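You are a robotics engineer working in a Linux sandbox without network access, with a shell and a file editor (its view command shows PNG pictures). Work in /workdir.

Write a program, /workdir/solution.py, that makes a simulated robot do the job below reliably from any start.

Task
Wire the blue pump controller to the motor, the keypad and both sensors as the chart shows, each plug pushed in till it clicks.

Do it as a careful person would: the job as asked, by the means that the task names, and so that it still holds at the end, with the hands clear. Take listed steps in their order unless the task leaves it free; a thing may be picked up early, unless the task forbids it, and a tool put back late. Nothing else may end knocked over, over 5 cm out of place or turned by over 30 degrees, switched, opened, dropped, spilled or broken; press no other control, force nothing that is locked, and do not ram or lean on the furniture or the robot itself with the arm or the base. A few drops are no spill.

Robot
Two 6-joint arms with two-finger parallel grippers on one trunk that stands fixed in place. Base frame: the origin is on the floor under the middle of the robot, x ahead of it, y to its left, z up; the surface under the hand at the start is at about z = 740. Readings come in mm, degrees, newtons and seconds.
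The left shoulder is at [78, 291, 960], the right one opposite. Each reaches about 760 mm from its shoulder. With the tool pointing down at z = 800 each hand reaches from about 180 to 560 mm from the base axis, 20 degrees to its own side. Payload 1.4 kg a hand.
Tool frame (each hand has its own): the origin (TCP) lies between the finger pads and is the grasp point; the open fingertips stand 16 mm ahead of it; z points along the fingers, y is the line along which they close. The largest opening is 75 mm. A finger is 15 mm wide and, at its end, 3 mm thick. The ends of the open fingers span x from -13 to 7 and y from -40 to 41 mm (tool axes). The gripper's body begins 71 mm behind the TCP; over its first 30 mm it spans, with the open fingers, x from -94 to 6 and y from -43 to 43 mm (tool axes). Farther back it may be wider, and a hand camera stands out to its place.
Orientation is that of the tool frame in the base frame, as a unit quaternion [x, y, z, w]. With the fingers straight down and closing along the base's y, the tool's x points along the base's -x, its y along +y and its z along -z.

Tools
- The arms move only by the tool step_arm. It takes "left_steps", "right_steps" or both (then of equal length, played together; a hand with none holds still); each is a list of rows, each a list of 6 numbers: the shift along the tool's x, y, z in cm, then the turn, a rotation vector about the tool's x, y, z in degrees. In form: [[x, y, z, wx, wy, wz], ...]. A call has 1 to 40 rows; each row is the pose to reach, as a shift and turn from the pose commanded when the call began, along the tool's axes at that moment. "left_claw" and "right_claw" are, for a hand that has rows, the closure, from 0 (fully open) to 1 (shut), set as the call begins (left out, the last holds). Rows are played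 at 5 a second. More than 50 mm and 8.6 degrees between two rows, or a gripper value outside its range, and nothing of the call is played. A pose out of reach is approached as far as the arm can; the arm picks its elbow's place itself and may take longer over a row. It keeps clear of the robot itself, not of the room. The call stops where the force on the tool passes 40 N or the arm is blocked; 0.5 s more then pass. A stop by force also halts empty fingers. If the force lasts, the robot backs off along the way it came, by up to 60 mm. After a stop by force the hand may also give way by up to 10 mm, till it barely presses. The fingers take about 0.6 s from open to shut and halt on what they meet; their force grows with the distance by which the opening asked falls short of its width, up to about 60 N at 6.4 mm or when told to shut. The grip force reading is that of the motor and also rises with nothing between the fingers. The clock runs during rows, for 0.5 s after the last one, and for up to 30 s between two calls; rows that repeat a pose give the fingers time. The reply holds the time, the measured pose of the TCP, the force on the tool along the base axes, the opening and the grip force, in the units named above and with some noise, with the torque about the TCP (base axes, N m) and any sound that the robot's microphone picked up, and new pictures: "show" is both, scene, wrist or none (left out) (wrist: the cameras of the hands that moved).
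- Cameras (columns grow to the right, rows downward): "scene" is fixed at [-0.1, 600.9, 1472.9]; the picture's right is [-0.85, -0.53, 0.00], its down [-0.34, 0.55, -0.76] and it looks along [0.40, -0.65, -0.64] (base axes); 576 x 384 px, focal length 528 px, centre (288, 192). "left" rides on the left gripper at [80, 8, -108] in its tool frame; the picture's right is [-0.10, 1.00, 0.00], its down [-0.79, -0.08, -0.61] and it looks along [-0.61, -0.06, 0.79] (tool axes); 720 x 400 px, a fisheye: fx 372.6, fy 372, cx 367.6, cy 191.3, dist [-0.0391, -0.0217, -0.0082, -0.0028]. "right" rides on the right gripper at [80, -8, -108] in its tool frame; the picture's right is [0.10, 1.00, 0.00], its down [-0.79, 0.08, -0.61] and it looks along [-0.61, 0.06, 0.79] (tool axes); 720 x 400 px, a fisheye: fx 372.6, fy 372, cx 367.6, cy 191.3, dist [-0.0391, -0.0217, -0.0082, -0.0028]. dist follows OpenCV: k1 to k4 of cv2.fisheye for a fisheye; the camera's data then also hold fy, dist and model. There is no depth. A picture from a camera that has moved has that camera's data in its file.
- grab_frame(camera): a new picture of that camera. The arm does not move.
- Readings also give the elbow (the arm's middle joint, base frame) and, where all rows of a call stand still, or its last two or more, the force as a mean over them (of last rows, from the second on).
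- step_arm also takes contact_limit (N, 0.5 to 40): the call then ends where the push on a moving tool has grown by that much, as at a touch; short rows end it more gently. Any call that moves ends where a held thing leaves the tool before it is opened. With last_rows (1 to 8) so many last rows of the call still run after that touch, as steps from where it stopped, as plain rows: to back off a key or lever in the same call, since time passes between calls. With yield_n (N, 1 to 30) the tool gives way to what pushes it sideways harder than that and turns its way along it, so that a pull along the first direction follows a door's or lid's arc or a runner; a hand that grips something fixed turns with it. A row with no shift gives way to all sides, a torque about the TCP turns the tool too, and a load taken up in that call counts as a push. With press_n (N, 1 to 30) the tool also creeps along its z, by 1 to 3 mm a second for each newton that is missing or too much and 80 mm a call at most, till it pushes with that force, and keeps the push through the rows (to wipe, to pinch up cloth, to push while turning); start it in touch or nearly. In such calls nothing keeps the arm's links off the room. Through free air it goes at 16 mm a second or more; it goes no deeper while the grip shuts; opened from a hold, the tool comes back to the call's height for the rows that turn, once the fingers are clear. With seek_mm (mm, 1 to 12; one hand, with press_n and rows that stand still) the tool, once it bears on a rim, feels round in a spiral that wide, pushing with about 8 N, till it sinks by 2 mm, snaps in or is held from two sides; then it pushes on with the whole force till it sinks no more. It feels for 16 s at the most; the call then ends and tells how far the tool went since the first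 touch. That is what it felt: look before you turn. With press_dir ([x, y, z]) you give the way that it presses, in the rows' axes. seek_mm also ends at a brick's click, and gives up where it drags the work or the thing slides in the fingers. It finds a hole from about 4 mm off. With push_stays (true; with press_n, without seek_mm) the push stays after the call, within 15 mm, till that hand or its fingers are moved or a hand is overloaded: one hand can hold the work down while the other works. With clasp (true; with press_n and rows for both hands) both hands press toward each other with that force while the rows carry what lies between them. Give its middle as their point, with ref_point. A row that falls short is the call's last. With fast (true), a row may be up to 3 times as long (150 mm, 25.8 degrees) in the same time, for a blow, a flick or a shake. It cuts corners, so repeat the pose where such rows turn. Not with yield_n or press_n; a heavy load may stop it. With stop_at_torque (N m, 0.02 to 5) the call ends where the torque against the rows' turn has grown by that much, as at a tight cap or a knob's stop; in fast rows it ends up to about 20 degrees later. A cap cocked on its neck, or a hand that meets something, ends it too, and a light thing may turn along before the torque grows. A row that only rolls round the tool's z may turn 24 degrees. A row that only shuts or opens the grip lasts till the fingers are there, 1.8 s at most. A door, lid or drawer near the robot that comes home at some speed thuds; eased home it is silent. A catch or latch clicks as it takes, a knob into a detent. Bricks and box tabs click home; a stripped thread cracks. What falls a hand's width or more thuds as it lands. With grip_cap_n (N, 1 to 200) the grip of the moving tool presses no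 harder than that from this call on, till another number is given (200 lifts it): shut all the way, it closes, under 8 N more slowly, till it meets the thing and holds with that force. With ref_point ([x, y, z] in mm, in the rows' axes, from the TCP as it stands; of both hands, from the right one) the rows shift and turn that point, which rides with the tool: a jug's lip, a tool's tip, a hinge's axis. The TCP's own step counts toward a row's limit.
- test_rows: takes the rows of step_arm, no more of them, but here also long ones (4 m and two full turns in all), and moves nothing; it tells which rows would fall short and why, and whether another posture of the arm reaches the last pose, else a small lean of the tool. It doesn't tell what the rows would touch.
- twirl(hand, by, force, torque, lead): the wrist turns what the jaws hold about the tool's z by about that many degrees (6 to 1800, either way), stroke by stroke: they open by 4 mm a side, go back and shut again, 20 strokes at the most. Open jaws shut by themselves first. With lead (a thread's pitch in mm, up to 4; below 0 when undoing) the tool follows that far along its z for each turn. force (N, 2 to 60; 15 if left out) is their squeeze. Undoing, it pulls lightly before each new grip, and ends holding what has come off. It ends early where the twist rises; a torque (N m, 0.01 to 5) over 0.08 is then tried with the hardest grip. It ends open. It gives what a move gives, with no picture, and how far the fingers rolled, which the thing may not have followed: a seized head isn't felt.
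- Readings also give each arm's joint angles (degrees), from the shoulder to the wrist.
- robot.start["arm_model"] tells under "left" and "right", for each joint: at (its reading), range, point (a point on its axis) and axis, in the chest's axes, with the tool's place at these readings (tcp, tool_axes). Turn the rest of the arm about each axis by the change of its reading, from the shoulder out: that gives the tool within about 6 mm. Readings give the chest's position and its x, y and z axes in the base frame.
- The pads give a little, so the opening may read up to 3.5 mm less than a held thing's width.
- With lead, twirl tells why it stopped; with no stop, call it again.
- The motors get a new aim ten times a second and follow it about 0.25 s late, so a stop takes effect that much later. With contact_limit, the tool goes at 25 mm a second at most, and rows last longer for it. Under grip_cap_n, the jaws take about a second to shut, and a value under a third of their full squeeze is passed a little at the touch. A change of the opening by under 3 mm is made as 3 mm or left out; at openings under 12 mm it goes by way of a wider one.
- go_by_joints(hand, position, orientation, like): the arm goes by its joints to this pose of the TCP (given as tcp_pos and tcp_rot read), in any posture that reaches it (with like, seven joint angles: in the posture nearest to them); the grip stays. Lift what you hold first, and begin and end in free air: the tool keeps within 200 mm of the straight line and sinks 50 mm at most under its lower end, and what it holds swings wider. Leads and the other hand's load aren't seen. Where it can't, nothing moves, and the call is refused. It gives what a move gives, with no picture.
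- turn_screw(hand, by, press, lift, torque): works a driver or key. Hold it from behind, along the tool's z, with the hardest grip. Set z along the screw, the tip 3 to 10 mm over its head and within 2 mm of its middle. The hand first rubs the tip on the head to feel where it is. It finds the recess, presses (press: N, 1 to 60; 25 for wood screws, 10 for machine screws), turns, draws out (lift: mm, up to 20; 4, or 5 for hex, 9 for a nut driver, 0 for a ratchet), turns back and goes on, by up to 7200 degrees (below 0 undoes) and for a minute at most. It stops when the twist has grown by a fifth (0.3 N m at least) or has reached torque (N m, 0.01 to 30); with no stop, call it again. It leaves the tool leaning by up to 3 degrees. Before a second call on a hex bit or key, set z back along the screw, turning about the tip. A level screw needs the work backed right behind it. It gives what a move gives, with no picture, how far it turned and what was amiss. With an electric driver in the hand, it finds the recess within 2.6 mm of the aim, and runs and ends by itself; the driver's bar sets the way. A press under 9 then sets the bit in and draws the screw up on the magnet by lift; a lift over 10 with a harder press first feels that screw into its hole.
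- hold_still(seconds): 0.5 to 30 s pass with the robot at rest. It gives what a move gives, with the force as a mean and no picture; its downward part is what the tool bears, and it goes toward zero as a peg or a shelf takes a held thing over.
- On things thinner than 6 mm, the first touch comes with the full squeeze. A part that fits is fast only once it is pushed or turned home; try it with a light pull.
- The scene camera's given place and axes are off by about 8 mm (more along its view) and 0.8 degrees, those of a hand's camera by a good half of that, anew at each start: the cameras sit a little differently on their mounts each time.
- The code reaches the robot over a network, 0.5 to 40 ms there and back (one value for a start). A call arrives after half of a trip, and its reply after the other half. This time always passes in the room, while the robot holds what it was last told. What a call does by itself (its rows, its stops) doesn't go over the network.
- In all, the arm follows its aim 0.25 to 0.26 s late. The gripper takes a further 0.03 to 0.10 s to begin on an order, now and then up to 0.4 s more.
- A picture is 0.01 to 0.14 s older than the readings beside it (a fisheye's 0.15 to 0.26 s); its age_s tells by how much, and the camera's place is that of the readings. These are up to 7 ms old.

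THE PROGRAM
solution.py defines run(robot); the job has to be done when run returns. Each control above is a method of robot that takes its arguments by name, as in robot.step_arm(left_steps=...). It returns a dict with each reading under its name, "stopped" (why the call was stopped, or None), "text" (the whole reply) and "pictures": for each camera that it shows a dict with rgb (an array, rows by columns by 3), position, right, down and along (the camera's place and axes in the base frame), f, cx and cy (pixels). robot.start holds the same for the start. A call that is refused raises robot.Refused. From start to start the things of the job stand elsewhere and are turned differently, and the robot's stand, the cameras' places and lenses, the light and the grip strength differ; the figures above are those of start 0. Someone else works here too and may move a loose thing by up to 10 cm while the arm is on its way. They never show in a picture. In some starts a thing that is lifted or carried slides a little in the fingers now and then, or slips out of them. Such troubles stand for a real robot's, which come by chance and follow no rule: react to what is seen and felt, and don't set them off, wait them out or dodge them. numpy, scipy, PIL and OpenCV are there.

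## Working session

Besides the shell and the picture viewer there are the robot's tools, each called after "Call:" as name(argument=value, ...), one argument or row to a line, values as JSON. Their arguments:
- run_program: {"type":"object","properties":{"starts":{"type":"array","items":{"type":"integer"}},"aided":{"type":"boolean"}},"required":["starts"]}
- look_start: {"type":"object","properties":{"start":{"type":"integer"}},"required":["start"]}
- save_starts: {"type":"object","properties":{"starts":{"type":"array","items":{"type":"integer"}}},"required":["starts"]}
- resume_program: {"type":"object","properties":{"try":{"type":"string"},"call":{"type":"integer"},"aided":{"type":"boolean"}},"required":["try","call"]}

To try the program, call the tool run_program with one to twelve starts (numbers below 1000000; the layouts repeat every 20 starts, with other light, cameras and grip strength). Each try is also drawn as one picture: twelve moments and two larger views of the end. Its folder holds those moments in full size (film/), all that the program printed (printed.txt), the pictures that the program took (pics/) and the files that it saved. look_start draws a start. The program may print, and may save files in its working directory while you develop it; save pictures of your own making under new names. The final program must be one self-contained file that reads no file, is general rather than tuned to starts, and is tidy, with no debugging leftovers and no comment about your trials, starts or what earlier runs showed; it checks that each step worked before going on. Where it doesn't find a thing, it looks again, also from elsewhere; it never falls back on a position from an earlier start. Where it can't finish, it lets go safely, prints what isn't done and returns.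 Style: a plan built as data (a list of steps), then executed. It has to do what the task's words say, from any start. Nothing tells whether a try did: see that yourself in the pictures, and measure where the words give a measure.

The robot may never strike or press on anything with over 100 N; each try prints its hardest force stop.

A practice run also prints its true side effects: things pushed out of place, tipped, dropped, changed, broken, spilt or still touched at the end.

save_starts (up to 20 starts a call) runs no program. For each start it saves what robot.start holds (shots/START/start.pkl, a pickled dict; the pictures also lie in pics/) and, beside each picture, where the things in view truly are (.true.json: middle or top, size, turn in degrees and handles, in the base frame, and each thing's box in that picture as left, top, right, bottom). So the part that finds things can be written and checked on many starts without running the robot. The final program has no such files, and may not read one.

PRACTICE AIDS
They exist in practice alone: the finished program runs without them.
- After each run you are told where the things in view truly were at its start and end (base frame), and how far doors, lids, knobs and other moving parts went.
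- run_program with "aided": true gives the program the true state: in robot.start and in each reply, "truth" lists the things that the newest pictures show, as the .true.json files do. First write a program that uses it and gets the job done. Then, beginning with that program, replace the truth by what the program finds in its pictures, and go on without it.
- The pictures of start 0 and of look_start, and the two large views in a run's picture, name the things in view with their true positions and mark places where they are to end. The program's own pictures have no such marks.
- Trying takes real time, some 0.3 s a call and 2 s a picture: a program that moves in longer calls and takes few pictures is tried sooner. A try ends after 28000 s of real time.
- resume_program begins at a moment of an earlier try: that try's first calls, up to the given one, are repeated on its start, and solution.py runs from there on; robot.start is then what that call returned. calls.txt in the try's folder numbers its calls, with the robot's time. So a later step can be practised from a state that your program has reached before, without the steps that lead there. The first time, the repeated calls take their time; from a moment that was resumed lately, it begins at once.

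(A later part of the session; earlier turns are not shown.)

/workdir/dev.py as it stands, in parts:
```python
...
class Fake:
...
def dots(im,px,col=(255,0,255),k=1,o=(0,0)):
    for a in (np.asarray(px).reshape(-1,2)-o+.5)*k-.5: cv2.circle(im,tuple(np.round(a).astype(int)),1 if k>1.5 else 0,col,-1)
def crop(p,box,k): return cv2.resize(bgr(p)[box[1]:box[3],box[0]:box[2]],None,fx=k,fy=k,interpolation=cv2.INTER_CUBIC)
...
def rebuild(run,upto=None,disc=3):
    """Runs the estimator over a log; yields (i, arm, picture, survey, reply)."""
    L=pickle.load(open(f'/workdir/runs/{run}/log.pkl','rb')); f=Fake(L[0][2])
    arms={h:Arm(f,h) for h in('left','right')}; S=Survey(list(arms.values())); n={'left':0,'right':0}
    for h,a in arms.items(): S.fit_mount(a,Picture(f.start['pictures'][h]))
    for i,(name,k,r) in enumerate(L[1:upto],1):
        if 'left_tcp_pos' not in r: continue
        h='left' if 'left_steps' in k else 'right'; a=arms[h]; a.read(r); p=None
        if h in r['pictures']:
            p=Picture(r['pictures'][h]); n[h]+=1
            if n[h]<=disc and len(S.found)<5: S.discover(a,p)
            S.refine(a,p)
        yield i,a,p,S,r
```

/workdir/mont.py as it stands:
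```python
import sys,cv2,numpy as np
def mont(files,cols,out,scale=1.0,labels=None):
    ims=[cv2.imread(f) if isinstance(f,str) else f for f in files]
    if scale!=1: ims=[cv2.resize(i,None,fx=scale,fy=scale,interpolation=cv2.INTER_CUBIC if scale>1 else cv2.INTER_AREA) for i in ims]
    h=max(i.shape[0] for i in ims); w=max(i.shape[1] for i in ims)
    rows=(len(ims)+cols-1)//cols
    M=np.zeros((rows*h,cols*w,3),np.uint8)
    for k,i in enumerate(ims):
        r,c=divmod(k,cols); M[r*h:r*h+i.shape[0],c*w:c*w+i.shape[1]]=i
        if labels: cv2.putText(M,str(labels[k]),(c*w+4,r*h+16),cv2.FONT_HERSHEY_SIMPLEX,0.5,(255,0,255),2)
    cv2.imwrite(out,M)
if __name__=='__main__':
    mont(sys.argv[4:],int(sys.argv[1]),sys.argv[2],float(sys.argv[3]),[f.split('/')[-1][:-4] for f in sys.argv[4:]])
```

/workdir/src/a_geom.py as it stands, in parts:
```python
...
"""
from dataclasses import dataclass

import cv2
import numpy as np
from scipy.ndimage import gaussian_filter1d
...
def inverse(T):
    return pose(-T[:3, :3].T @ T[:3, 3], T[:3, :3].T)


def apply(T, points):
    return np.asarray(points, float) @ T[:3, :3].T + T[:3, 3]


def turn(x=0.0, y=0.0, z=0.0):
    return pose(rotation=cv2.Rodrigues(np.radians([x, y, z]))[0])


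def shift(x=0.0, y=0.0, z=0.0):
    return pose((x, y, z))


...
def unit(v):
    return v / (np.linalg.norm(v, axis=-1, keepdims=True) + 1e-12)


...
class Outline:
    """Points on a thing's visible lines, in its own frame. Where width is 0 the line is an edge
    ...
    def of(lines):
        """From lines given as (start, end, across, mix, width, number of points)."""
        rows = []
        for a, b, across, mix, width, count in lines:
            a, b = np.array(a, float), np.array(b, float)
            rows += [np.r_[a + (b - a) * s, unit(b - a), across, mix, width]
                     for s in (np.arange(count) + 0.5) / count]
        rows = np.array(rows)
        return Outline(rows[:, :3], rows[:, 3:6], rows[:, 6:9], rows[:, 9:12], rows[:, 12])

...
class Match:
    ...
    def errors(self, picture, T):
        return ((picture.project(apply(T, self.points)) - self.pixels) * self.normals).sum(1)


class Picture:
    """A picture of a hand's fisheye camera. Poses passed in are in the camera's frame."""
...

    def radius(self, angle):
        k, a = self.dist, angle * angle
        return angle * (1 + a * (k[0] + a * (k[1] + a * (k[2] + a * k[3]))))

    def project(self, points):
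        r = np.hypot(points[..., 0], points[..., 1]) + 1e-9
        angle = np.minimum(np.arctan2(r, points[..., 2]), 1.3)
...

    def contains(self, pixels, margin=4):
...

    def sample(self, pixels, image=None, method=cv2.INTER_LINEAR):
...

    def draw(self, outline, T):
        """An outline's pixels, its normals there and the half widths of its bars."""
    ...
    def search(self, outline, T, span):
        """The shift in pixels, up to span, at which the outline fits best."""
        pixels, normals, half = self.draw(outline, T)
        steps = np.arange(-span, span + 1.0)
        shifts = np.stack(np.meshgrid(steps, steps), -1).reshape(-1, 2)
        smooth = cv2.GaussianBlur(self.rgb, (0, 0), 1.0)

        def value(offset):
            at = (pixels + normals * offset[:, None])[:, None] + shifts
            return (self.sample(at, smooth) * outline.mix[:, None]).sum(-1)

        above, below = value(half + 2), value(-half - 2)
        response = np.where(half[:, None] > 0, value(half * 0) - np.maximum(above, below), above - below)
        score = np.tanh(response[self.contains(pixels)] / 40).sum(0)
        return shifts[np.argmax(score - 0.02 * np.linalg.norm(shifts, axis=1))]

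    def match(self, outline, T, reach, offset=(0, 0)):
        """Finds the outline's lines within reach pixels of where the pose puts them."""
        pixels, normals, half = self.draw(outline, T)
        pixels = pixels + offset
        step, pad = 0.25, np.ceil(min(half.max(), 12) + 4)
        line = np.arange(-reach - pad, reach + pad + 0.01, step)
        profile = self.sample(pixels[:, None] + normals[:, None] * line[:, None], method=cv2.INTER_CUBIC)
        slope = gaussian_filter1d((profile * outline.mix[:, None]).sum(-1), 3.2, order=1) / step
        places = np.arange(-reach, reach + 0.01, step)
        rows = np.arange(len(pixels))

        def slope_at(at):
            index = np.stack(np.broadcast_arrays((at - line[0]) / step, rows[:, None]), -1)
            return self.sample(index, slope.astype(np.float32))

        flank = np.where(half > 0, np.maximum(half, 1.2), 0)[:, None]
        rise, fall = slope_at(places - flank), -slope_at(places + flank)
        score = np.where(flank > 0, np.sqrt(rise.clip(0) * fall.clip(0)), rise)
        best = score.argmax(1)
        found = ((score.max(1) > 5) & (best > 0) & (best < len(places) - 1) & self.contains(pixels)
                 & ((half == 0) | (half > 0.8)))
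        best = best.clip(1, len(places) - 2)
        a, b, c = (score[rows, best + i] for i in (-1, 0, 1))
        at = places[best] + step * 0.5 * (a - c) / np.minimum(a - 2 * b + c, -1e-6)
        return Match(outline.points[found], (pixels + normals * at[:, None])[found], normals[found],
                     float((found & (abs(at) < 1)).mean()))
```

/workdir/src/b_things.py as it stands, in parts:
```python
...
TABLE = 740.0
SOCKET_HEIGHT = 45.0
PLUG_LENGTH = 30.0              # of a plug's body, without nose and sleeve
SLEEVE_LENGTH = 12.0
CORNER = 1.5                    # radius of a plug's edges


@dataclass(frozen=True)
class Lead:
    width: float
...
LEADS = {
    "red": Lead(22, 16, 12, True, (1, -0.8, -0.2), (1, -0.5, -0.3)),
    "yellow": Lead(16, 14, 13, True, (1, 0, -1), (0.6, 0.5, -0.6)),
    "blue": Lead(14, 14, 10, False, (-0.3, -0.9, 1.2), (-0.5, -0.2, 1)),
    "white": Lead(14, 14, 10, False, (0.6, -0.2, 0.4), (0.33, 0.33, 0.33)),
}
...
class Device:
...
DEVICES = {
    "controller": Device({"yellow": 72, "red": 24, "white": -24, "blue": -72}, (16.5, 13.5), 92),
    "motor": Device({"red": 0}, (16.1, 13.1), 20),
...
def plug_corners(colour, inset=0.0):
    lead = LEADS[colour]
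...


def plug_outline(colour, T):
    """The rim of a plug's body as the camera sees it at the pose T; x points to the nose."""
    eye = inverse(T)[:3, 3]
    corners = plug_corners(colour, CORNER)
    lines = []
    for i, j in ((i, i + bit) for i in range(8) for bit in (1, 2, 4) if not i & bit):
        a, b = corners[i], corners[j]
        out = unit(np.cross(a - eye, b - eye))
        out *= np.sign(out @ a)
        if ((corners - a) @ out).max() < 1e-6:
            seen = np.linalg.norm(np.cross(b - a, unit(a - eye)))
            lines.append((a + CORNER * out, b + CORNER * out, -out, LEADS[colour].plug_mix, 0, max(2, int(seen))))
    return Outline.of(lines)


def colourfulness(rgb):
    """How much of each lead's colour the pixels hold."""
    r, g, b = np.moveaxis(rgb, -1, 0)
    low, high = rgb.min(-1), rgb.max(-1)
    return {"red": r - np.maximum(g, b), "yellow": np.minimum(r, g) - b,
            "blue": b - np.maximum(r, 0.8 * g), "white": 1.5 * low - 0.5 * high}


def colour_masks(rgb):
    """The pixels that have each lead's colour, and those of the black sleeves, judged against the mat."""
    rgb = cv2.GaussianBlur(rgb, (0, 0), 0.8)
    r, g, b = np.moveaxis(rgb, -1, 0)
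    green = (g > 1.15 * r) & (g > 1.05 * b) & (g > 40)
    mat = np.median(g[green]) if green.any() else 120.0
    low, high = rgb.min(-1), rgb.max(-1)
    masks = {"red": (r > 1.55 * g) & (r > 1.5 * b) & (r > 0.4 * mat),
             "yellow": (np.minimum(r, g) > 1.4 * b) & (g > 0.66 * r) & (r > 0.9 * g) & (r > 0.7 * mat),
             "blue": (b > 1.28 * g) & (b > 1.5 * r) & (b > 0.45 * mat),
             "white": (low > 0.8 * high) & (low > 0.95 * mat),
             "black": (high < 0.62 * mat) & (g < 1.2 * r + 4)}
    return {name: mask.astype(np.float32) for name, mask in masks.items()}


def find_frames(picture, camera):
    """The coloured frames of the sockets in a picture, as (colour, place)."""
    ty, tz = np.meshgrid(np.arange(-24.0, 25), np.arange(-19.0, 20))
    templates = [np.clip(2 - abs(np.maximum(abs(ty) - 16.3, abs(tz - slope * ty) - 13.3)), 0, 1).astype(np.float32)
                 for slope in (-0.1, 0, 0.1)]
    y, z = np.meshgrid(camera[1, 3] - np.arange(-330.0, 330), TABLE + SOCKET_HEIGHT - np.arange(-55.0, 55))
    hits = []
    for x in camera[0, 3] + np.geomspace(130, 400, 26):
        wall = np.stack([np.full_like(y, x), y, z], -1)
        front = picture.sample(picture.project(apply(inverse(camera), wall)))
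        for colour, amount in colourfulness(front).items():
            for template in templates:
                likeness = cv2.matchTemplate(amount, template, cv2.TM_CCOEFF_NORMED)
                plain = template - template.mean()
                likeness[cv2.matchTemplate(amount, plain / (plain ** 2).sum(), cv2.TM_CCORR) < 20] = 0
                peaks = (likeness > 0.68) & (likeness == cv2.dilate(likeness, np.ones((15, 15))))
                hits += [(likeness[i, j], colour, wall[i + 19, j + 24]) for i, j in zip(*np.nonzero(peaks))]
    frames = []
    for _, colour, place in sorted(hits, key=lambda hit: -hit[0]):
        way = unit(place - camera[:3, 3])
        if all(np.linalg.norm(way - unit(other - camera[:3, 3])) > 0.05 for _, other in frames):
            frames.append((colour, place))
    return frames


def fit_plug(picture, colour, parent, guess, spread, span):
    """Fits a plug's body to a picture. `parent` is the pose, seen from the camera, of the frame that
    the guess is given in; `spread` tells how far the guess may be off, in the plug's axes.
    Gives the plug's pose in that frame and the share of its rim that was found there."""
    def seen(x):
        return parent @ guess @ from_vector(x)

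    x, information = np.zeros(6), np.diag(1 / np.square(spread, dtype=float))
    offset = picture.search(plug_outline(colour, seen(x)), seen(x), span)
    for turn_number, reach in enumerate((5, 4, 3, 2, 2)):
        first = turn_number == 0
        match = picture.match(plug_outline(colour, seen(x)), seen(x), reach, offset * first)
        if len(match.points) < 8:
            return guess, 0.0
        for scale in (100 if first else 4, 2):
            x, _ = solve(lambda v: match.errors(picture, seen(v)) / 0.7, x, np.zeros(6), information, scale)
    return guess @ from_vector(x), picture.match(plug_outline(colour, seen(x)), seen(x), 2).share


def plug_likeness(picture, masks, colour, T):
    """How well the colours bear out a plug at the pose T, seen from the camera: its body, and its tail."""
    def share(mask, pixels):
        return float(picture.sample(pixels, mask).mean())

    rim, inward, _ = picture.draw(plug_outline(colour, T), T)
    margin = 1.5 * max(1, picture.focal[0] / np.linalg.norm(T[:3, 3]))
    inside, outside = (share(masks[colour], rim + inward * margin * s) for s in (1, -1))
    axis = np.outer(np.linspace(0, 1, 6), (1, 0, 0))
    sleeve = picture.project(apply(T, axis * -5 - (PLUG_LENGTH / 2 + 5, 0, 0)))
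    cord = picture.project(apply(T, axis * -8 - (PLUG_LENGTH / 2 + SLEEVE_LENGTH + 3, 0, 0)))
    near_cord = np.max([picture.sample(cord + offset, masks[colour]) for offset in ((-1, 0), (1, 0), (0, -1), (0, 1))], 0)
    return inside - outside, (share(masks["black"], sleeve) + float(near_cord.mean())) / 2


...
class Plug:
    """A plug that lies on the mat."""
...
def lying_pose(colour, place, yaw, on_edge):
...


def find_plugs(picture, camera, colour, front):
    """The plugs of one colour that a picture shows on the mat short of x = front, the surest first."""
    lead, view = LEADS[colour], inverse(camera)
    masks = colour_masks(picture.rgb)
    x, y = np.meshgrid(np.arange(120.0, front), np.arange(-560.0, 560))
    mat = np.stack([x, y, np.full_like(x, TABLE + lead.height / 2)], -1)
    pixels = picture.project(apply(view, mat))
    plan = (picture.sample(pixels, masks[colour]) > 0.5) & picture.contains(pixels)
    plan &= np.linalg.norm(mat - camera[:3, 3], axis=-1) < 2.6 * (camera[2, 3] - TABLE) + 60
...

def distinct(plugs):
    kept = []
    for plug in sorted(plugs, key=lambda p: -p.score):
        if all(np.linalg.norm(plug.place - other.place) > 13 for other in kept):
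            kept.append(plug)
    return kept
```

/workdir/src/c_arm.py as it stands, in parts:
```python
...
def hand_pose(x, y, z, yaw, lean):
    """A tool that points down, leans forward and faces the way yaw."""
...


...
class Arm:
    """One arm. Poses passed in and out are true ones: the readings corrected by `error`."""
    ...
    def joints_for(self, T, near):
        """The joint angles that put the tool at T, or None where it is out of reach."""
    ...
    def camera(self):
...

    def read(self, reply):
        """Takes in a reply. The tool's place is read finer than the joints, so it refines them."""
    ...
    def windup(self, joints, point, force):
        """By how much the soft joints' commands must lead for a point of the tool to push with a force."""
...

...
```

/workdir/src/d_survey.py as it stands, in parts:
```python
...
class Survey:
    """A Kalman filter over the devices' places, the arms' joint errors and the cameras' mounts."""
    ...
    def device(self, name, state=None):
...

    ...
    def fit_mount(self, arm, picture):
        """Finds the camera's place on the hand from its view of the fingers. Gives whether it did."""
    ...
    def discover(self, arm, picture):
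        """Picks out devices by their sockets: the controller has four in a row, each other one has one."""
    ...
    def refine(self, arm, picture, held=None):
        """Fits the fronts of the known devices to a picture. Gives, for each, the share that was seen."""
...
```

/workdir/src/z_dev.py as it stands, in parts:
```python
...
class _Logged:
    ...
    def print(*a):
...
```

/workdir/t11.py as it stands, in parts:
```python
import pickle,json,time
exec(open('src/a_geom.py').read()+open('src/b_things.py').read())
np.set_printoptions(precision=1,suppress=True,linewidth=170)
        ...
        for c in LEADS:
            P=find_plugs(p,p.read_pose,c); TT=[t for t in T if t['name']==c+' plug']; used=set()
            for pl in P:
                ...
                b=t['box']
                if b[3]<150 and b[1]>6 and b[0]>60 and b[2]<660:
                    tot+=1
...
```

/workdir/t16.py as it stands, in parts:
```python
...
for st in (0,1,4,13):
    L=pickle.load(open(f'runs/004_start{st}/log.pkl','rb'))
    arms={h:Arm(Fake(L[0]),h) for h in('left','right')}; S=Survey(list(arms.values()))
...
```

```bash
cd /workdir && cat > t18.py <<'E'
exec(open('dev.py').read())
import dataclasses
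obs={}
def collect(gen):
    for a,p,S in gen:
        for c in LEADS:
            for pl in find_plugs(p,a.camera,c,S.device('controller')[0,3]):
                if not pl.on_edge and pl.score>2.1 and np.linalg.norm(pl.place-a.camera[:3,3])<230: obs.setdefault(c,[]).append((p,inverse(a.camera),pl))
def old(st):
    L=pickle.load(open(f'runs/004_start{st}/log.pkl','rb'))
    arms={h:Arm(Fake(L[0]),h) for h in('left','right')}; S=Survey(list(arms.values()))
    for h,a in arms.items(): S.fit_mount(a,Picture(L[0]['pictures'][h]))
    n={'left':0,'right':0}
    for i,r in enumerate(L[1:],1):
        h=r['cmd'][0]; a=arms[h]; a.read(r)
        if not r['pictures']: continue
        p=Picture(r['pictures'][h]); n[h]+=1
        if n[h]<=2: S.discover(a,p)
        S.refine(a,p)
        if 3<n[h]<13 or n[h]>18: yield a,p,S
for st in(0,1,4,13): collect(old(st))
base=dict(LEADS)
for c,O in obs.items():
    print(c,len(O))
    for PLUG_LENGTH in(30,31,32,33):
      out=[]
      for dw in(0,.5,1):
        LEADS[c]=dataclasses.replace(base[c],width=base[c].width+dw,height=base[c].height+dw); e=[];z=[]
        for p,V,pl in O[:40]:
            T,sh=fit_plug(p,c,V,pl.pose,(6,6,6,2,2,10),3); m=p.match(plug_outline(c,V@T),V@T,2); e.append(np.mean(np.minimum(abs(m.errors(p,V@T)),1))); z.append(T[2,3]-TABLE-base[c].height/2)
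        out.append(f'{np.mean(e):.3f} z{np.median(z):+.1f}')
      print('  ',PLUG_LENGTH,out)
E
time python3 t18.py
```

```text
yellow 29
   30 ['0.209 z+0.9', '0.243 z-1.7', '0.291 z-3.9']
   31 ['0.201 z-0.1', '0.212 z-2.5', '0.247 z-4.8']
   32 ['0.196 z-1.3', '0.205 z-3.6', '0.217 z-5.7']
   33 ['0.217 z-2.1', '0.193 z-4.7', '0.198 z-6.9']
blue 59
   30 ['0.250 z+0.0', '0.298 z-3.0', '0.324 z-5.6']
   31 ['0.205 z-0.7', '0.272 z-3.7', '0.320 z-6.8']
   32 ['0.164 z-1.7', '0.220 z-4.8', '0.293 z-7.7']
   33 ['0.174 z-2.5', '0.174 z-5.7', '0.229 z-8.7']
red 14
   30 ['0.196 z+0.3', '0.223 z-1.9', '0.259 z-3.8']
   31 ['0.167 z-0.0', '0.179 z-2.2', '0.204 z-4.3']
   32 ['0.166 z-0.2', '0.159 z-2.5', '0.171 z-4.7']
   33 ['0.192 z-0.4', '0.171 z-2.7', '0.161 z-4.9']
white 9
   30 ['0.255 z-1.4', '0.301 z-5.7', '0.343 z-8.6']
   31 ['0.287 z-1.9', '0.320 z-5.2', '0.320 z-9.4']
   32 ['0.212 z-2.5', '0.307 z-5.6', '0.297 z-10.2']
   33 ['0.202 z-4.0', '0.228 z-6.8', '0.310 z-9.7']
real	5m28.488s
user	5m45.575s
sys	0m5.214s
```

```bash
cd /workdir && cat > t17.py <<'E'
exec(open('dev.py').read())
L=pickle.load(open('runs/014_start0/log.pkl','rb'))
a=Arm(Fake(L[0][2]),'left')
MIN_ELBOW=3
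for x,y in((560,-38),(540,-86),(520,-86),(560,0),(560,64),(480,-86),(560,420),(480,420),(480,200)):
    for lean in(35,42):
        q=a.joints_for(hand_pose(x-24,y,796,0,lean),a.model_joints)
        print(x,y,lean,q,None if q is None else q+a.windup(q,(23,0,25),np.array([32.,0,0])))
for i in range(20):
    s=pickle.load(open(f'shots/{i}/start.pkl','rb')); out=[]
    for h in('left','right'):
        p=Picture(s['pictures'][h]); F=find_frames(p,p.read_pose)
        out+=[f'{c[0]}({x[0]:.0f},{x[1]:.0f})' for c,x in F]
    print(i,*out)
E
python3 t17.py
```

```text
560 -38 35 [ 39.05  63.11  53.68  34.67 111.18  33.6 ] [ 31.3   59.6   48.04  -2.37 130.98  33.6 ]
560 -38 42 [ 40.38  58.08  66.47  21.01 115.69  32.29] [ 32.63  54.62  60.58 -13.63 134.01  32.29]
540 -86 35 [ 44.22  70.72  38.41  44.23 113.58  38.55] [ 35.37  67.47  33.73   9.9  135.88  38.56]
540 -86 42 [ 45.64  63.75  54.97  29.09 118.58  37.23] [ 36.8   60.58  49.92  -2.9  139.33  37.23]
520 -86 35 [ 45.7   64.96  49.73  39.26 114.24  40.01] [ 36.85  61.79  44.78   5.76 137.24  40.01]
520 -86 42 [ 47.2   59.89  62.44  26.22 119.4   38.74] [ 38.35  56.8   57.29  -4.93 140.86  38.75]
560 0 35 [ 35.75  56.21  67.24  26.94 109.58  30.53] [ 28.88  52.54  60.83 -11.66 127.75  30.53]
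560 0 42 [ 37.05  52.31  77.88  14.11 113.77  29.29] [ 30.17  48.69  71.31 -22.05 130.55  29.29]
560 64 35 [ 29.53  48.04  83.06  17.55 106.42  24.89] [ 24.12  44.1   75.6  -23.66 121.48  24.89]
560 64 42 [ 30.7   44.98  92.28   5.   109.98  23.81] [ 25.29  41.07  84.7  -33.7  123.82  23.81]
480 -86 35 [ 48.91  57.09  64.86  33.34 115.61  43.2 ] [ 40.06  54.11  59.72   1.72 140.1   43.2 ]
480 -86 42 [ 50.57  53.71  74.15  22.38 121.12  42.1 ] [ 41.72  50.83  69.    -6.88 144.1   42.1 ]
560 420 35 [-16.06  39.12  99.98   6.96  80.87 -13.27] [-13.31  34.77  91.12 -38.24  72.65 -13.27]
560 420 42 [-16.8   36.65 108.49  -5.89  78.85 -12.65] [-14.05  32.3   99.5  -48.55  71.34 -12.64]
480 420 35 [-19.61  26.37 122.04  -1.82  78.9  -16.28] [-16.86  22.1  112.67 -46.19  68.87 -16.27]
480 420 42 [-20.7   24.76 129.3  -14.16  76.31 -15.69] [-17.95  20.52 119.91 -55.95  67.04 -15.69]
480 200 35 [ 16.54  25.33 123.86  -3.06  99.4   13.67] [ 14.25  20.99 114.27 -48.15 107.86  13.68]
480 200 42 [ 17.49  23.76 131.15 -15.56 101.6   13.17] [ 15.2   19.44 121.54 -58.08 109.41  13.18]
0 y(521,114) y(535,229) r(521,68) r(549,353) b(507,-135) b(550,-124) b(536,-7)
1 w(524,30) y(524,125) r(524,78) w(547,22) b(547,-26) b(547,-146)
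2 y(477,165) y(502,274) b(538,-71) b(523,43)
3 y(457,142) w(475,-371) b(484,-252) y(475,-3)
4 r(480,-35) y(480,12) y(480,129) b(487,-110) b(501,-228) w(487,-63)
5 r(523,34) y(523,197) y(510,83) b(527,-67) b(541,-182)
6 r(477,76) y(477,237) y(477,123) r(489,361) r(455,82) b(511,-115)
7 y(485,11) r(499,127) w(497,-87) w(473,-371) b(485,-136)
8 r(498,-79) r(485,206) y(498,-31) w(496,-399) b(464,-164) b(485,-276) y(454,-32)
9 r(513,143) y(513,302) y(513,189) b(553,58) b(553,-63)
10 y(465,32) r(465,-14) b(465,-227) w(476,-72) w(488,-357) b(488,-235) b(476,-118)
11 w(537,-54) r(522,-4) y(522,42) y(537,160) w(544,-53) b(544,-100) w(559,-344) y(544,156)
12 w(482,17) y(492,227) w(493,20) b(480,-29) r(493,68) w(480,-266)
13 y(495,82) y(495,-36) b(496,-169) b(509,-288) y(484,-35)
14 y(536,285) y(536,168) w(510,68) b(540,-95)
15 r(488,18) y(488,66) y(499,184) r(499,306) b(456,-73) b(478,-187) y(446,60)
16 y(488,118) y(488,236) r(488,72) r(476,352) b(480,-26) b(491,-142)
17 y(566,80) y(566,-40) w(535,-146) b(535,-311)
18 y(485,124) r(474,79) r(498,363) b(471,-8) b(498,-123)
19 r(466,-42) y(466,117) y(466,3) b(511,-289) r(499,-79) y(499,-32)
```

```bash
cd /workdir && python3 - <<'E'
s=open('src/a_geom.py').read()
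s=s.replace('''            a, b = np.array(a, float), np.array(b, float)
            rows += [np.r_[a + (b - a) * s, unit(b - a), across, mix, width]
                     for s in (np.arange(count) + 0.5) / count]
        rows = np.array(rows)
''','''            way = np.subtract(b, a, dtype=float)
            points = a + np.outer((np.arange(count) + 0.5) / count, way)
            rows.append(np.hstack([points, np.tile([*unit(way), *across, *mix, width], (count, 1))]))
        rows = np.vstack(rows)
''')
open('src/a_geom.py','w').write(s)

s=open('src/b_things.py').read()
s=s.replace('PLUG_LENGTH = 30.0 ','PLUG_LENGTH = 32.0 ').replace('SLEEVE_LENGTH = 12.0','SLEEVE_LENGTH = 10.0').replace('CORNER = 1.5 ','CORNER = 2.0 ')
s=s.replace('Lead(16, 14, 13,','Lead(16, 14, 12,').replace('Lead(14, 14, 10,','Lead(14, 14, 9,')
a=s.index('def plug_outline'); b=s.index('def colourfulness')
s=s[:a]+'''def plug_outline(colour, T):
    """The rim of a plug's body as the camera sees it at the pose T; x points to the nose."""
    eye = inverse(T)[:3, 3]
    corners = plug_corners(colour, CORNER)
    edges = np.array([(i, i + bit) for i in range(8) for bit in (1, 2, 4) if not i & bit])
    a, b = corners[edges.T]
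    out = unit(np.cross(a - eye, b - eye))
    out *= np.sign((out * a).sum(1))[:, None]
    on_rim = ((corners - a[:, None]) * out[:, None]).sum(2).max(1) < 1e-6
    counts = np.linalg.norm(np.cross(b - a, unit(a - eye)), axis=1).astype(int).clip(2)
    return Outline.of([(a[i] + CORNER * out[i], b[i] + CORNER * out[i], -out[i], LEADS[colour].plug_mix, 0, counts[i])
                       for i in np.flatnonzero(on_rim)])


'''+s[b:]
a=s.index('def colour_masks'); b=s.index('def find_frames')
s=s[:a]+'''def colour_masks(rgb):
    """The pixels that show each lead's colour, the black of the sleeves and the green mat."""
    rgb = cv2.GaussianBlur(rgb, (0, 0), 0.8)
    r, g, b = np.moveaxis(rgb, -1, 0)
    green = (g > 1.15 * r) & (g > 1.05 * b) & (g > 40)
    mat_r, mat_g, _ = np.median(rgb[green], axis=0) if green.any() else (80, 120, 90)
    low, high = rgb.min(-1), rgb.max(-1)
    pale = 1 - 0.45 * (1 - mat_r / mat_g)
    masks = {"red": (r > 1.5 * g) & (r > 1.45 * b) & (r > 0.4 * mat_g),
             "yellow": (np.minimum(r, g) > 1.4 * b) & (g > 0.66 * r) & (r > 0.9 * g) & (r > 0.7 * mat_g),
             "blue": (b > 1.28 * g) & (b > 1.5 * r) & (b > 0.45 * mat_g),
             "white": (r > pale * g) & (low > 0.76 * high) & (low > 0.7 * mat_g),
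             "black": (high < 0.62 * mat_g) & (g < 1.2 * r + 4),
             "mat": (r < pale * g) & (b < 1.05 * g) & (g > 0.4 * mat_g)}
    return {name: mask.astype(np.float32) for name, mask in masks.items()}


'''+s[b:]
a=s.index('def plug_likeness'); b=s.index('@dataclass\nclass Plug')
s=s[:a]+'''def body_likeness(picture, masks, colour, T):
    """How well a plug's colour fills its rim, and ends there, at the pose T seen from the camera."""
    rim, inward, _ = picture.draw(plug_outline(colour, T), T)
    margin = 1.5 * max(1, picture.focal[0] / np.linalg.norm(T[:3, 3]))
    inside, outside = (picture.sample(rim + inward * margin * s, masks[colour]).mean() for s in (1, -1))
    return float(inside - outside)


def tail_likeness(picture, masks, colour, T):
    """How well a black sleeve and a cord bear out which end of a plug at T is its rear."""
    behind = np.r_[np.linspace(4, 8, 5), np.linspace(3, 11, 5) + SLEEVE_LENGTH] + PLUG_LENGTH / 2
    pixels = picture.project(apply(T, np.outer(behind, (-1, 0, 0))))
    around = pixels[5:, None] + [(-1, 0), (1, 0), (0, -1), (0, 1)]
    return float(picture.sample(pixels[:5], masks["black"]).mean()
                 + picture.sample(around, masks[colour]).max(1).mean()) / 2


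'''+s[b:]
a=s.index('def find_plugs'); b=s.index('def distinct')
s=s[:a]+'''def plug_seeds(picture, masks, camera, colour, front):
    """Places on the mat, short of x = front, where a picture shows a patch of a plug's colour and size."""
    lead, cell, (eye_x, eye_y, eye_z) = LEADS[colour], 1.5, camera[:3, 3]
    sight = min(2.2 * (eye_z - TABLE) + 80, 420)
    x, y = np.meshgrid(np.arange(min(eye_x - sight, front - 10), front, cell), np.arange(eye_y - sight, eye_y + sight, cell))
    mat = np.stack([x, y, np.full_like(x, TABLE + lead.height / 2)], -1)
    pixels = picture.project(apply(inverse(camera), mat))
    plan = (picture.sample(pixels, masks[colour]) > 0.5) & picture.contains(pixels) & (np.hypot(x - eye_x, y - eye_y) < sight)
    bodies = cv2.morphologyEx(plan.astype(np.uint8), cv2.MORPH_OPEN, cv2.getStructuringElement(cv2.MORPH_ELLIPSE, (7, 7)))
    count, labels, stats, _ = cv2.connectedComponentsWithStats(bodies)
    seeds = []
    for label in range(1, count):
        area = stats[label, cv2.CC_STAT_AREA] * cell ** 2
        if 220 < area < 5000:
            patch = mat[labels == label]
            middle = patch.mean(0)
            seeds.append(middle)
            if area > 1.7 * PLUG_LENGTH * lead.width:
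                axes = np.linalg.svd(patch - middle, full_matrices=False)[2]
                seeds += [patch[(patch - middle) @ axis * s > 0].mean(0) for axis in axes[:2] for s in (-1, 1)]
    return seeds


def find_plugs(picture, camera, colour, front):
    """The plugs of one colour that a picture shows on the mat, the surest first."""
    view, masks, plugs = inverse(camera), colour_masks(picture.rgb), []

    def merit(T):
        corners = picture.project(apply(view @ T, plug_corners(colour, 2.5)))
        return picture.sample(corners, masks[colour]).mean() + tail_likeness(picture, masks, colour, view @ T)

    for seed in plug_seeds(picture, masks, camera, colour, front):
        yaw = max(range(0, 360, 10), key=lambda angle: merit(lying_pose(colour, seed, angle, False)))
        for on_edge in {False, LEADS[colour].keyed}:
            T, share = fit_plug(picture, colour, view, lying_pose(colour, seed, yaw, on_edge),
                                (6, 1.5, 6, 2, 10, 3) if on_edge else (6, 6, 1.5, 2, 3, 10), 3)
            tail, T = max(((tail_likeness(picture, masks, colour, view @ U), U) for U in (T, turned_round(T))),
                          key=lambda pair: pair[0])
            body = body_likeness(picture, masks, colour, view @ T)
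            if share > 0.5 and body > 0.55 and tail > 0.3:
                plugs.append(Plug(colour, T, share + body + 0.5 * tail - 0.1 * on_edge))
    return distinct(plugs)


'''+s[b:]
s=s.replace('''def plug_seeds''','''def turned_round(T):
    return shift(*T[:3, 3]) @ turn(z=180) @ shift(*-T[:3, 3]) @ T


def plug_seeds''')
open('src/b_things.py','w').write(s)
s=open('t11.py').read().replace('p.read_pose,c)','p.read_pose,c,500)').replace("if b[3]<150","if t['centre'][0]<470 and b[3]<150")
open('t11.py','w').write(s)
E
time python3 t11.py
```

```text
1 left 1.0 MISS white [249, 60, 299, 83]
2 right 1.8 red yaw1 edgeTrue 1.28@[565.  154.6] blue yaw-19 edgeFalse 1.83@[440.2 183.3] MISS white [493, 80, 541, 102]
5 left 0.7 MISS white [224, 28, 277, 51]
6 right 0.8 red yaw12 edgeFalse 2.13@[656.3  48. ]
9 left 0.9 yellow yaw-9 edgeTrue 2.14@[298.4 131.9]
11 left 1.2 MISS white [229, 80, 278, 101]
12 right 0.9 red yaw-13 edgeFalse 1.87@[627.3 103.1] red yaw-16 edgeFalse 1.80@[621.2 133.8] MISS white [385, 85, 438, 103]
13 left 0.8 MISS white [166, 84, 211, 107] MISS white [172, 121, 213, 141]
14 right 0.7 MISS white [434, 69, 477, 94]
15 left 0.8 MISS white [179, 56, 228, 83]
18 right 1.1 MISS white [306, 83, 358, 103] MISS white [309, 121, 358, 139]
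19 left 0.7 MISS white [159, 99, 197, 120]
21 left 0.9 MISS white [175, 45, 220, 70]
23 left 0.6 FALSE white [82.6 18.3] [180.5 112.2 747.1] 1.41
25 left 1.1 MISS white [284, 98, 329, 116]
26 right 0.7 red yaw12 edgeFalse 2.15@[650.2  46.2]
31 left 0.9 blue yaw-175 edgeFalse 1.47@[244.9 188.1]
32 right 1.0 MISS white [394, 94, 443, 113]
33 left 1.1 MISS white [159, 126, 200, 146]
34 right 1.1 FALSE white [661.2  57.3] [209.9 341.9 746.8] 1.46
35 left 1.0 MISS white [172, 65, 218, 92]
36 right 1.0 MISS white [324, 57, 377, 78]
38 right 1.1 MISS white [320, 119, 364, 136]
39 left 0.6 MISS white [170, 101, 206, 120]
164 20
real	0m39.195s
user	0m37.734s
sys	0m1.937s
```

```bash
cd /workdir && cat > t19.py <<'E'
exec(open('dev.py').read())
ims=[]
for i,h,b in((1,'left',[249,60,299,83]),(13,'left',[166,84,211,107]),(18,'right',[306,83,358,103]),(32,'right',[394,94,443,113]),(36,'right',[324,57,377,78]),(25,'left',[284,98,329,116])):
    s=pickle.load(open(f'shots/{i}/start.pkl','rb')); p=Picture(s['pictures'][h]); M=colour_masks(p.rgb); x,y=(b[0]+b[2])//2,(b[1]+b[3])//2; box=(x-45,y-35,x+45,y+35)
    im=crop(p,box,4); V=inverse(p.read_pose)
    for seed in plug_seeds(p,M,p.read_pose,'white',500):
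        u=p.project(apply(V,seed))
        if abs(u-(x,y)).max()<30:
            def merit(T): return p.sample(p.project(apply(V@T,plug_corners('white',2.5))),M['white']).mean()+tail_likeness(p,M,'white',V@T)
            yaw=max(range(0,360,10),key=lambda a:merit(lying_pose('white',seed,a,False)))
            T,sh=fit_plug(p,'white',V,lying_pose('white',seed,yaw,False),(6,6,1.5,2,3,10),3)
            print(i,yaw,sh,body_likeness(p,M,'white',V@T),tail_likeness(p,M,'white',V@T)); dots(im,p.draw(plug_outline('white',V@T),V@T)[0],k=4,o=box[:2])
    m=cv2.resize((np.dstack([M['white'],M['mat'],M['black']])[box[1]:box[3],box[0]:box[2]]*255).astype(np.uint8),None,fx=4,fy=4,interpolation=0)
    ims+=[im,m]
mont(ims,4,'tmp/a.png')
E
python3 t19.py
```

```text
1 90 0.9473684210526315 0.5358244180679321 0.7875000238418579
13 70 0.7 0.5253487825393677 0.4625000059604645
18 90 1.0 0.5190943479537964 0.9478515386581421
32 90 1.0 0.5425318479537964 1.0
36 100 0.9868421052631579 0.5055509805679321 0.987500011920929
25 80 0.7368421052631579 0.5340769290924072 0.5479491949081421
```

View /workdir/tmp/a.png

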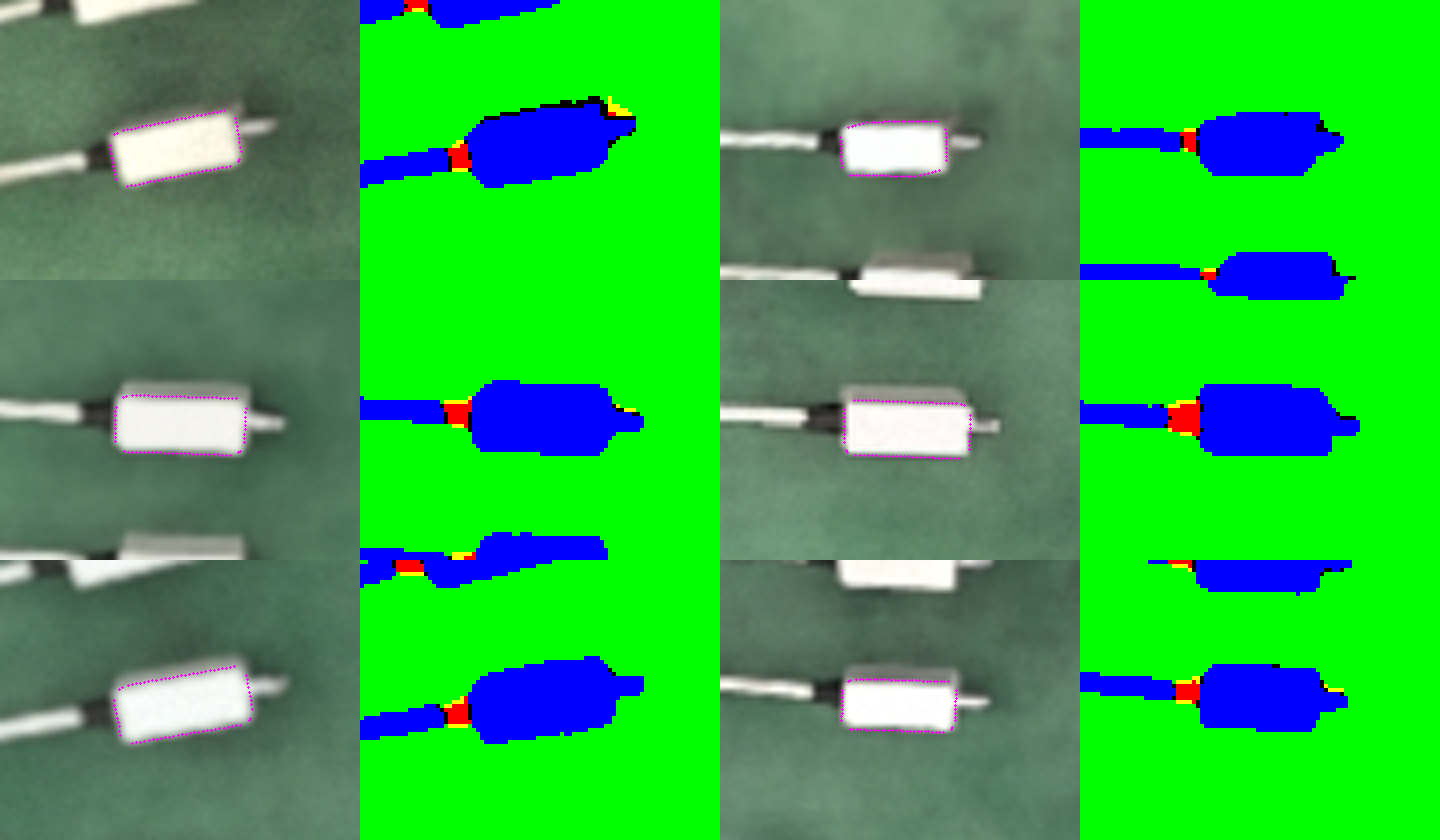

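```bash
cd /workdir && python3 - <<'E'
s=open('src/a_geom.py').read()
s=s.replace("from dataclasses import dataclass\n","from dataclasses import dataclass\nfrom functools import cached_property\nfrom itertools import product\n")
s=s.replace('''    def radius(self, angle):''','''    @cached_property
    def masks(self):
        return colour_masks(self.rgb)

    @cached_property
    def smooth(self):
        return cv2.GaussianBlur(self.rgb, (0, 0), 1.0)

    def radius(self, angle):''')
s=s.replace("        smooth = cv2.GaussianBlur(self.rgb, (0, 0), 1.0)\n\n        def value","\n        def value").replace("self.sample(at, smooth)","self.sample(at, self.smooth)")
s=s.replace('''offset=(0, 0)):
        """Finds the outline's lines within reach pixels of where the pose puts them."""''','''offset=(0, 0), colour=None):
        """Finds the outline's lines within reach pixels of where the pose puts them.
        With a colour, edges count for little where that colour goes on outside them."""''')
s=s.replace('''        best = score.argmax(1)
''','''        if colour:
            outside = pixels[:, None] + normals[:, None] * (places - 2.5)[:, None]
            score = score * (1 - 0.85 * self.sample(outside, self.masks[colour]))
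        best = score.argmax(1)
''')
s=s.replace('''        a, b, c = (score[rows, best + i] for i in (-1, 0, 1))
        at = places[best] + step * 0.5 * (a - c) / np.minimum(a - 2 * b + c, -1e-6)
''','''        a, b, c = (score[rows, best + i] for i in (-1, 0, 1))
        at = places[best] + step * 0.5 * (a - c) / np.minimum(a - 2 * b + c, -1e-6)
''')
# the colour only chooses among peaks; it must not shift them
s=s.replace('''            score = score * (1 - 0.85 * self.sample(outside, self.masks[colour]))
        best = score.argmax(1)
        found = ((score.max(1) > 5) & (best > 0) & (best < len(places) - 1) & self.contains(pixels)
                 & ((half == 0) | (half > 0.8)))
''','''            peaks *= 1 - 0.85 * self.sample(outside, self.masks[colour])
        best = peaks.argmax(1)
        found = (peaks.max(1) > 5) & self.contains(pixels) & ((half == 0) | (half > 0.8))
''').replace('''        if colour:
            outside''','''        peaks = np.zeros_like(score)
        peaks[:, 1:-1] = score[:, 1:-1] * (score[:, 1:-1] >= np.maximum(score[:, :-2], score[:, 2:]))
        if colour:
            outside''')
open('src/a_geom.py','w').write(s)
s=open('src/b_things.py').read()
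s=s.replace("seen(x), reach, offset * first)","seen(x), reach, offset * first, colour)").replace("seen(x)), seen(x), 2).share","seen(x)), seen(x), 2, colour=colour).share")
s=s.replace("(picture, masks, ","(picture, ").replace("masks[colour]","picture.masks[colour]").replace('masks["black"]','picture.masks["black"]')
s=s.replace("view, masks, plugs = inverse(camera), colour_masks(picture.rgb), []","view, plugs = inverse(camera), []")
open('src/b_things.py','w').write(s)
E
time python3 t11.py; python3 t13.py 99 | head -8
```

```text
0 right 0.4 red yaw4 edgeTrue 1.59@[578.6  75. ]
2 right 1.0 red yaw2 edgeTrue 1.29@[564.9 154.5] blue yaw-20 edgeFalse 1.83@[440.1 183.3]
9 left 0.4 yellow yaw-9 edgeTrue 2.14@[298.4 131.9]
12 right 0.8 red yaw-13 edgeFalse 1.81@[627.5 103. ] red yaw2 edgeTrue 1.41@[624.2 102.4]
13 left 0.6 MISS white [166, 84, 211, 107]
14 right 0.7 MISS white [434, 69, 477, 94]
21 left 0.6 MISS white [175, 45, 220, 70]
23 left 0.3 FALSE white [83.1 17.9] [180.3 113.3 747.1] 1.36
31 left 0.7 blue yaw-175 edgeFalse 1.47@[244.9 188.1]
34 right 0.8 FALSE white [661.2  57.3] [209.9 341.9 746.8] 1.46
164 3
left True [ 1.67 -5.79  1.02  0.4  -0.09 -0.19]
right True [-1.42 -0.64 -3.5   0.01  0.13  0.15]
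0 {'cont': array([540.67,  42.76,  -0.87]), 'moto': array([545.32, 352.27,  -0.88]), 'keyp': array([543.54, 232.55,  -1.01]), 'pres': array([ 0. ,  0. , -0.9]), 'flow': array([ 535.98, -266.55,   -0.85])}
[array([ 1.13, -0.82,  0.44, -1.19,  1.39,  2.98]), array([-0.57, -0.14,  0.53,  0.77,  1.37,  2.22])] [0.11 0.16 0.23 0.16 0.11 0.16]
left True [ 0.38  1.87  6.7  -0.15 -0.08  0.31]
right True [-3.32 -0.27 -6.2  -0.16  0.22 -0.07]
1 {'cont': array([539.12,  39.42,  -1.12]), 'moto': array([545.11, 349.05,  -1.13]), 'keyp': array([ 0.  ,  0.  , -1.04]), 'pres': array([ 535.41, -150.13,   -0.96]), 'flow': array([ 533.21, -269.57,   -0.99])}
[array([ 1.12,  0.01, -0.55, -0.18, -0.05,  0.06]), array([-1.23, -0.27,  0.58,  1.06, -0.21, -2.81])] [0.18 0.21 0.33 0.22 0.15 0.19]
real	0m26.909s
user	0m26.481s
sys	0m0.949s
```

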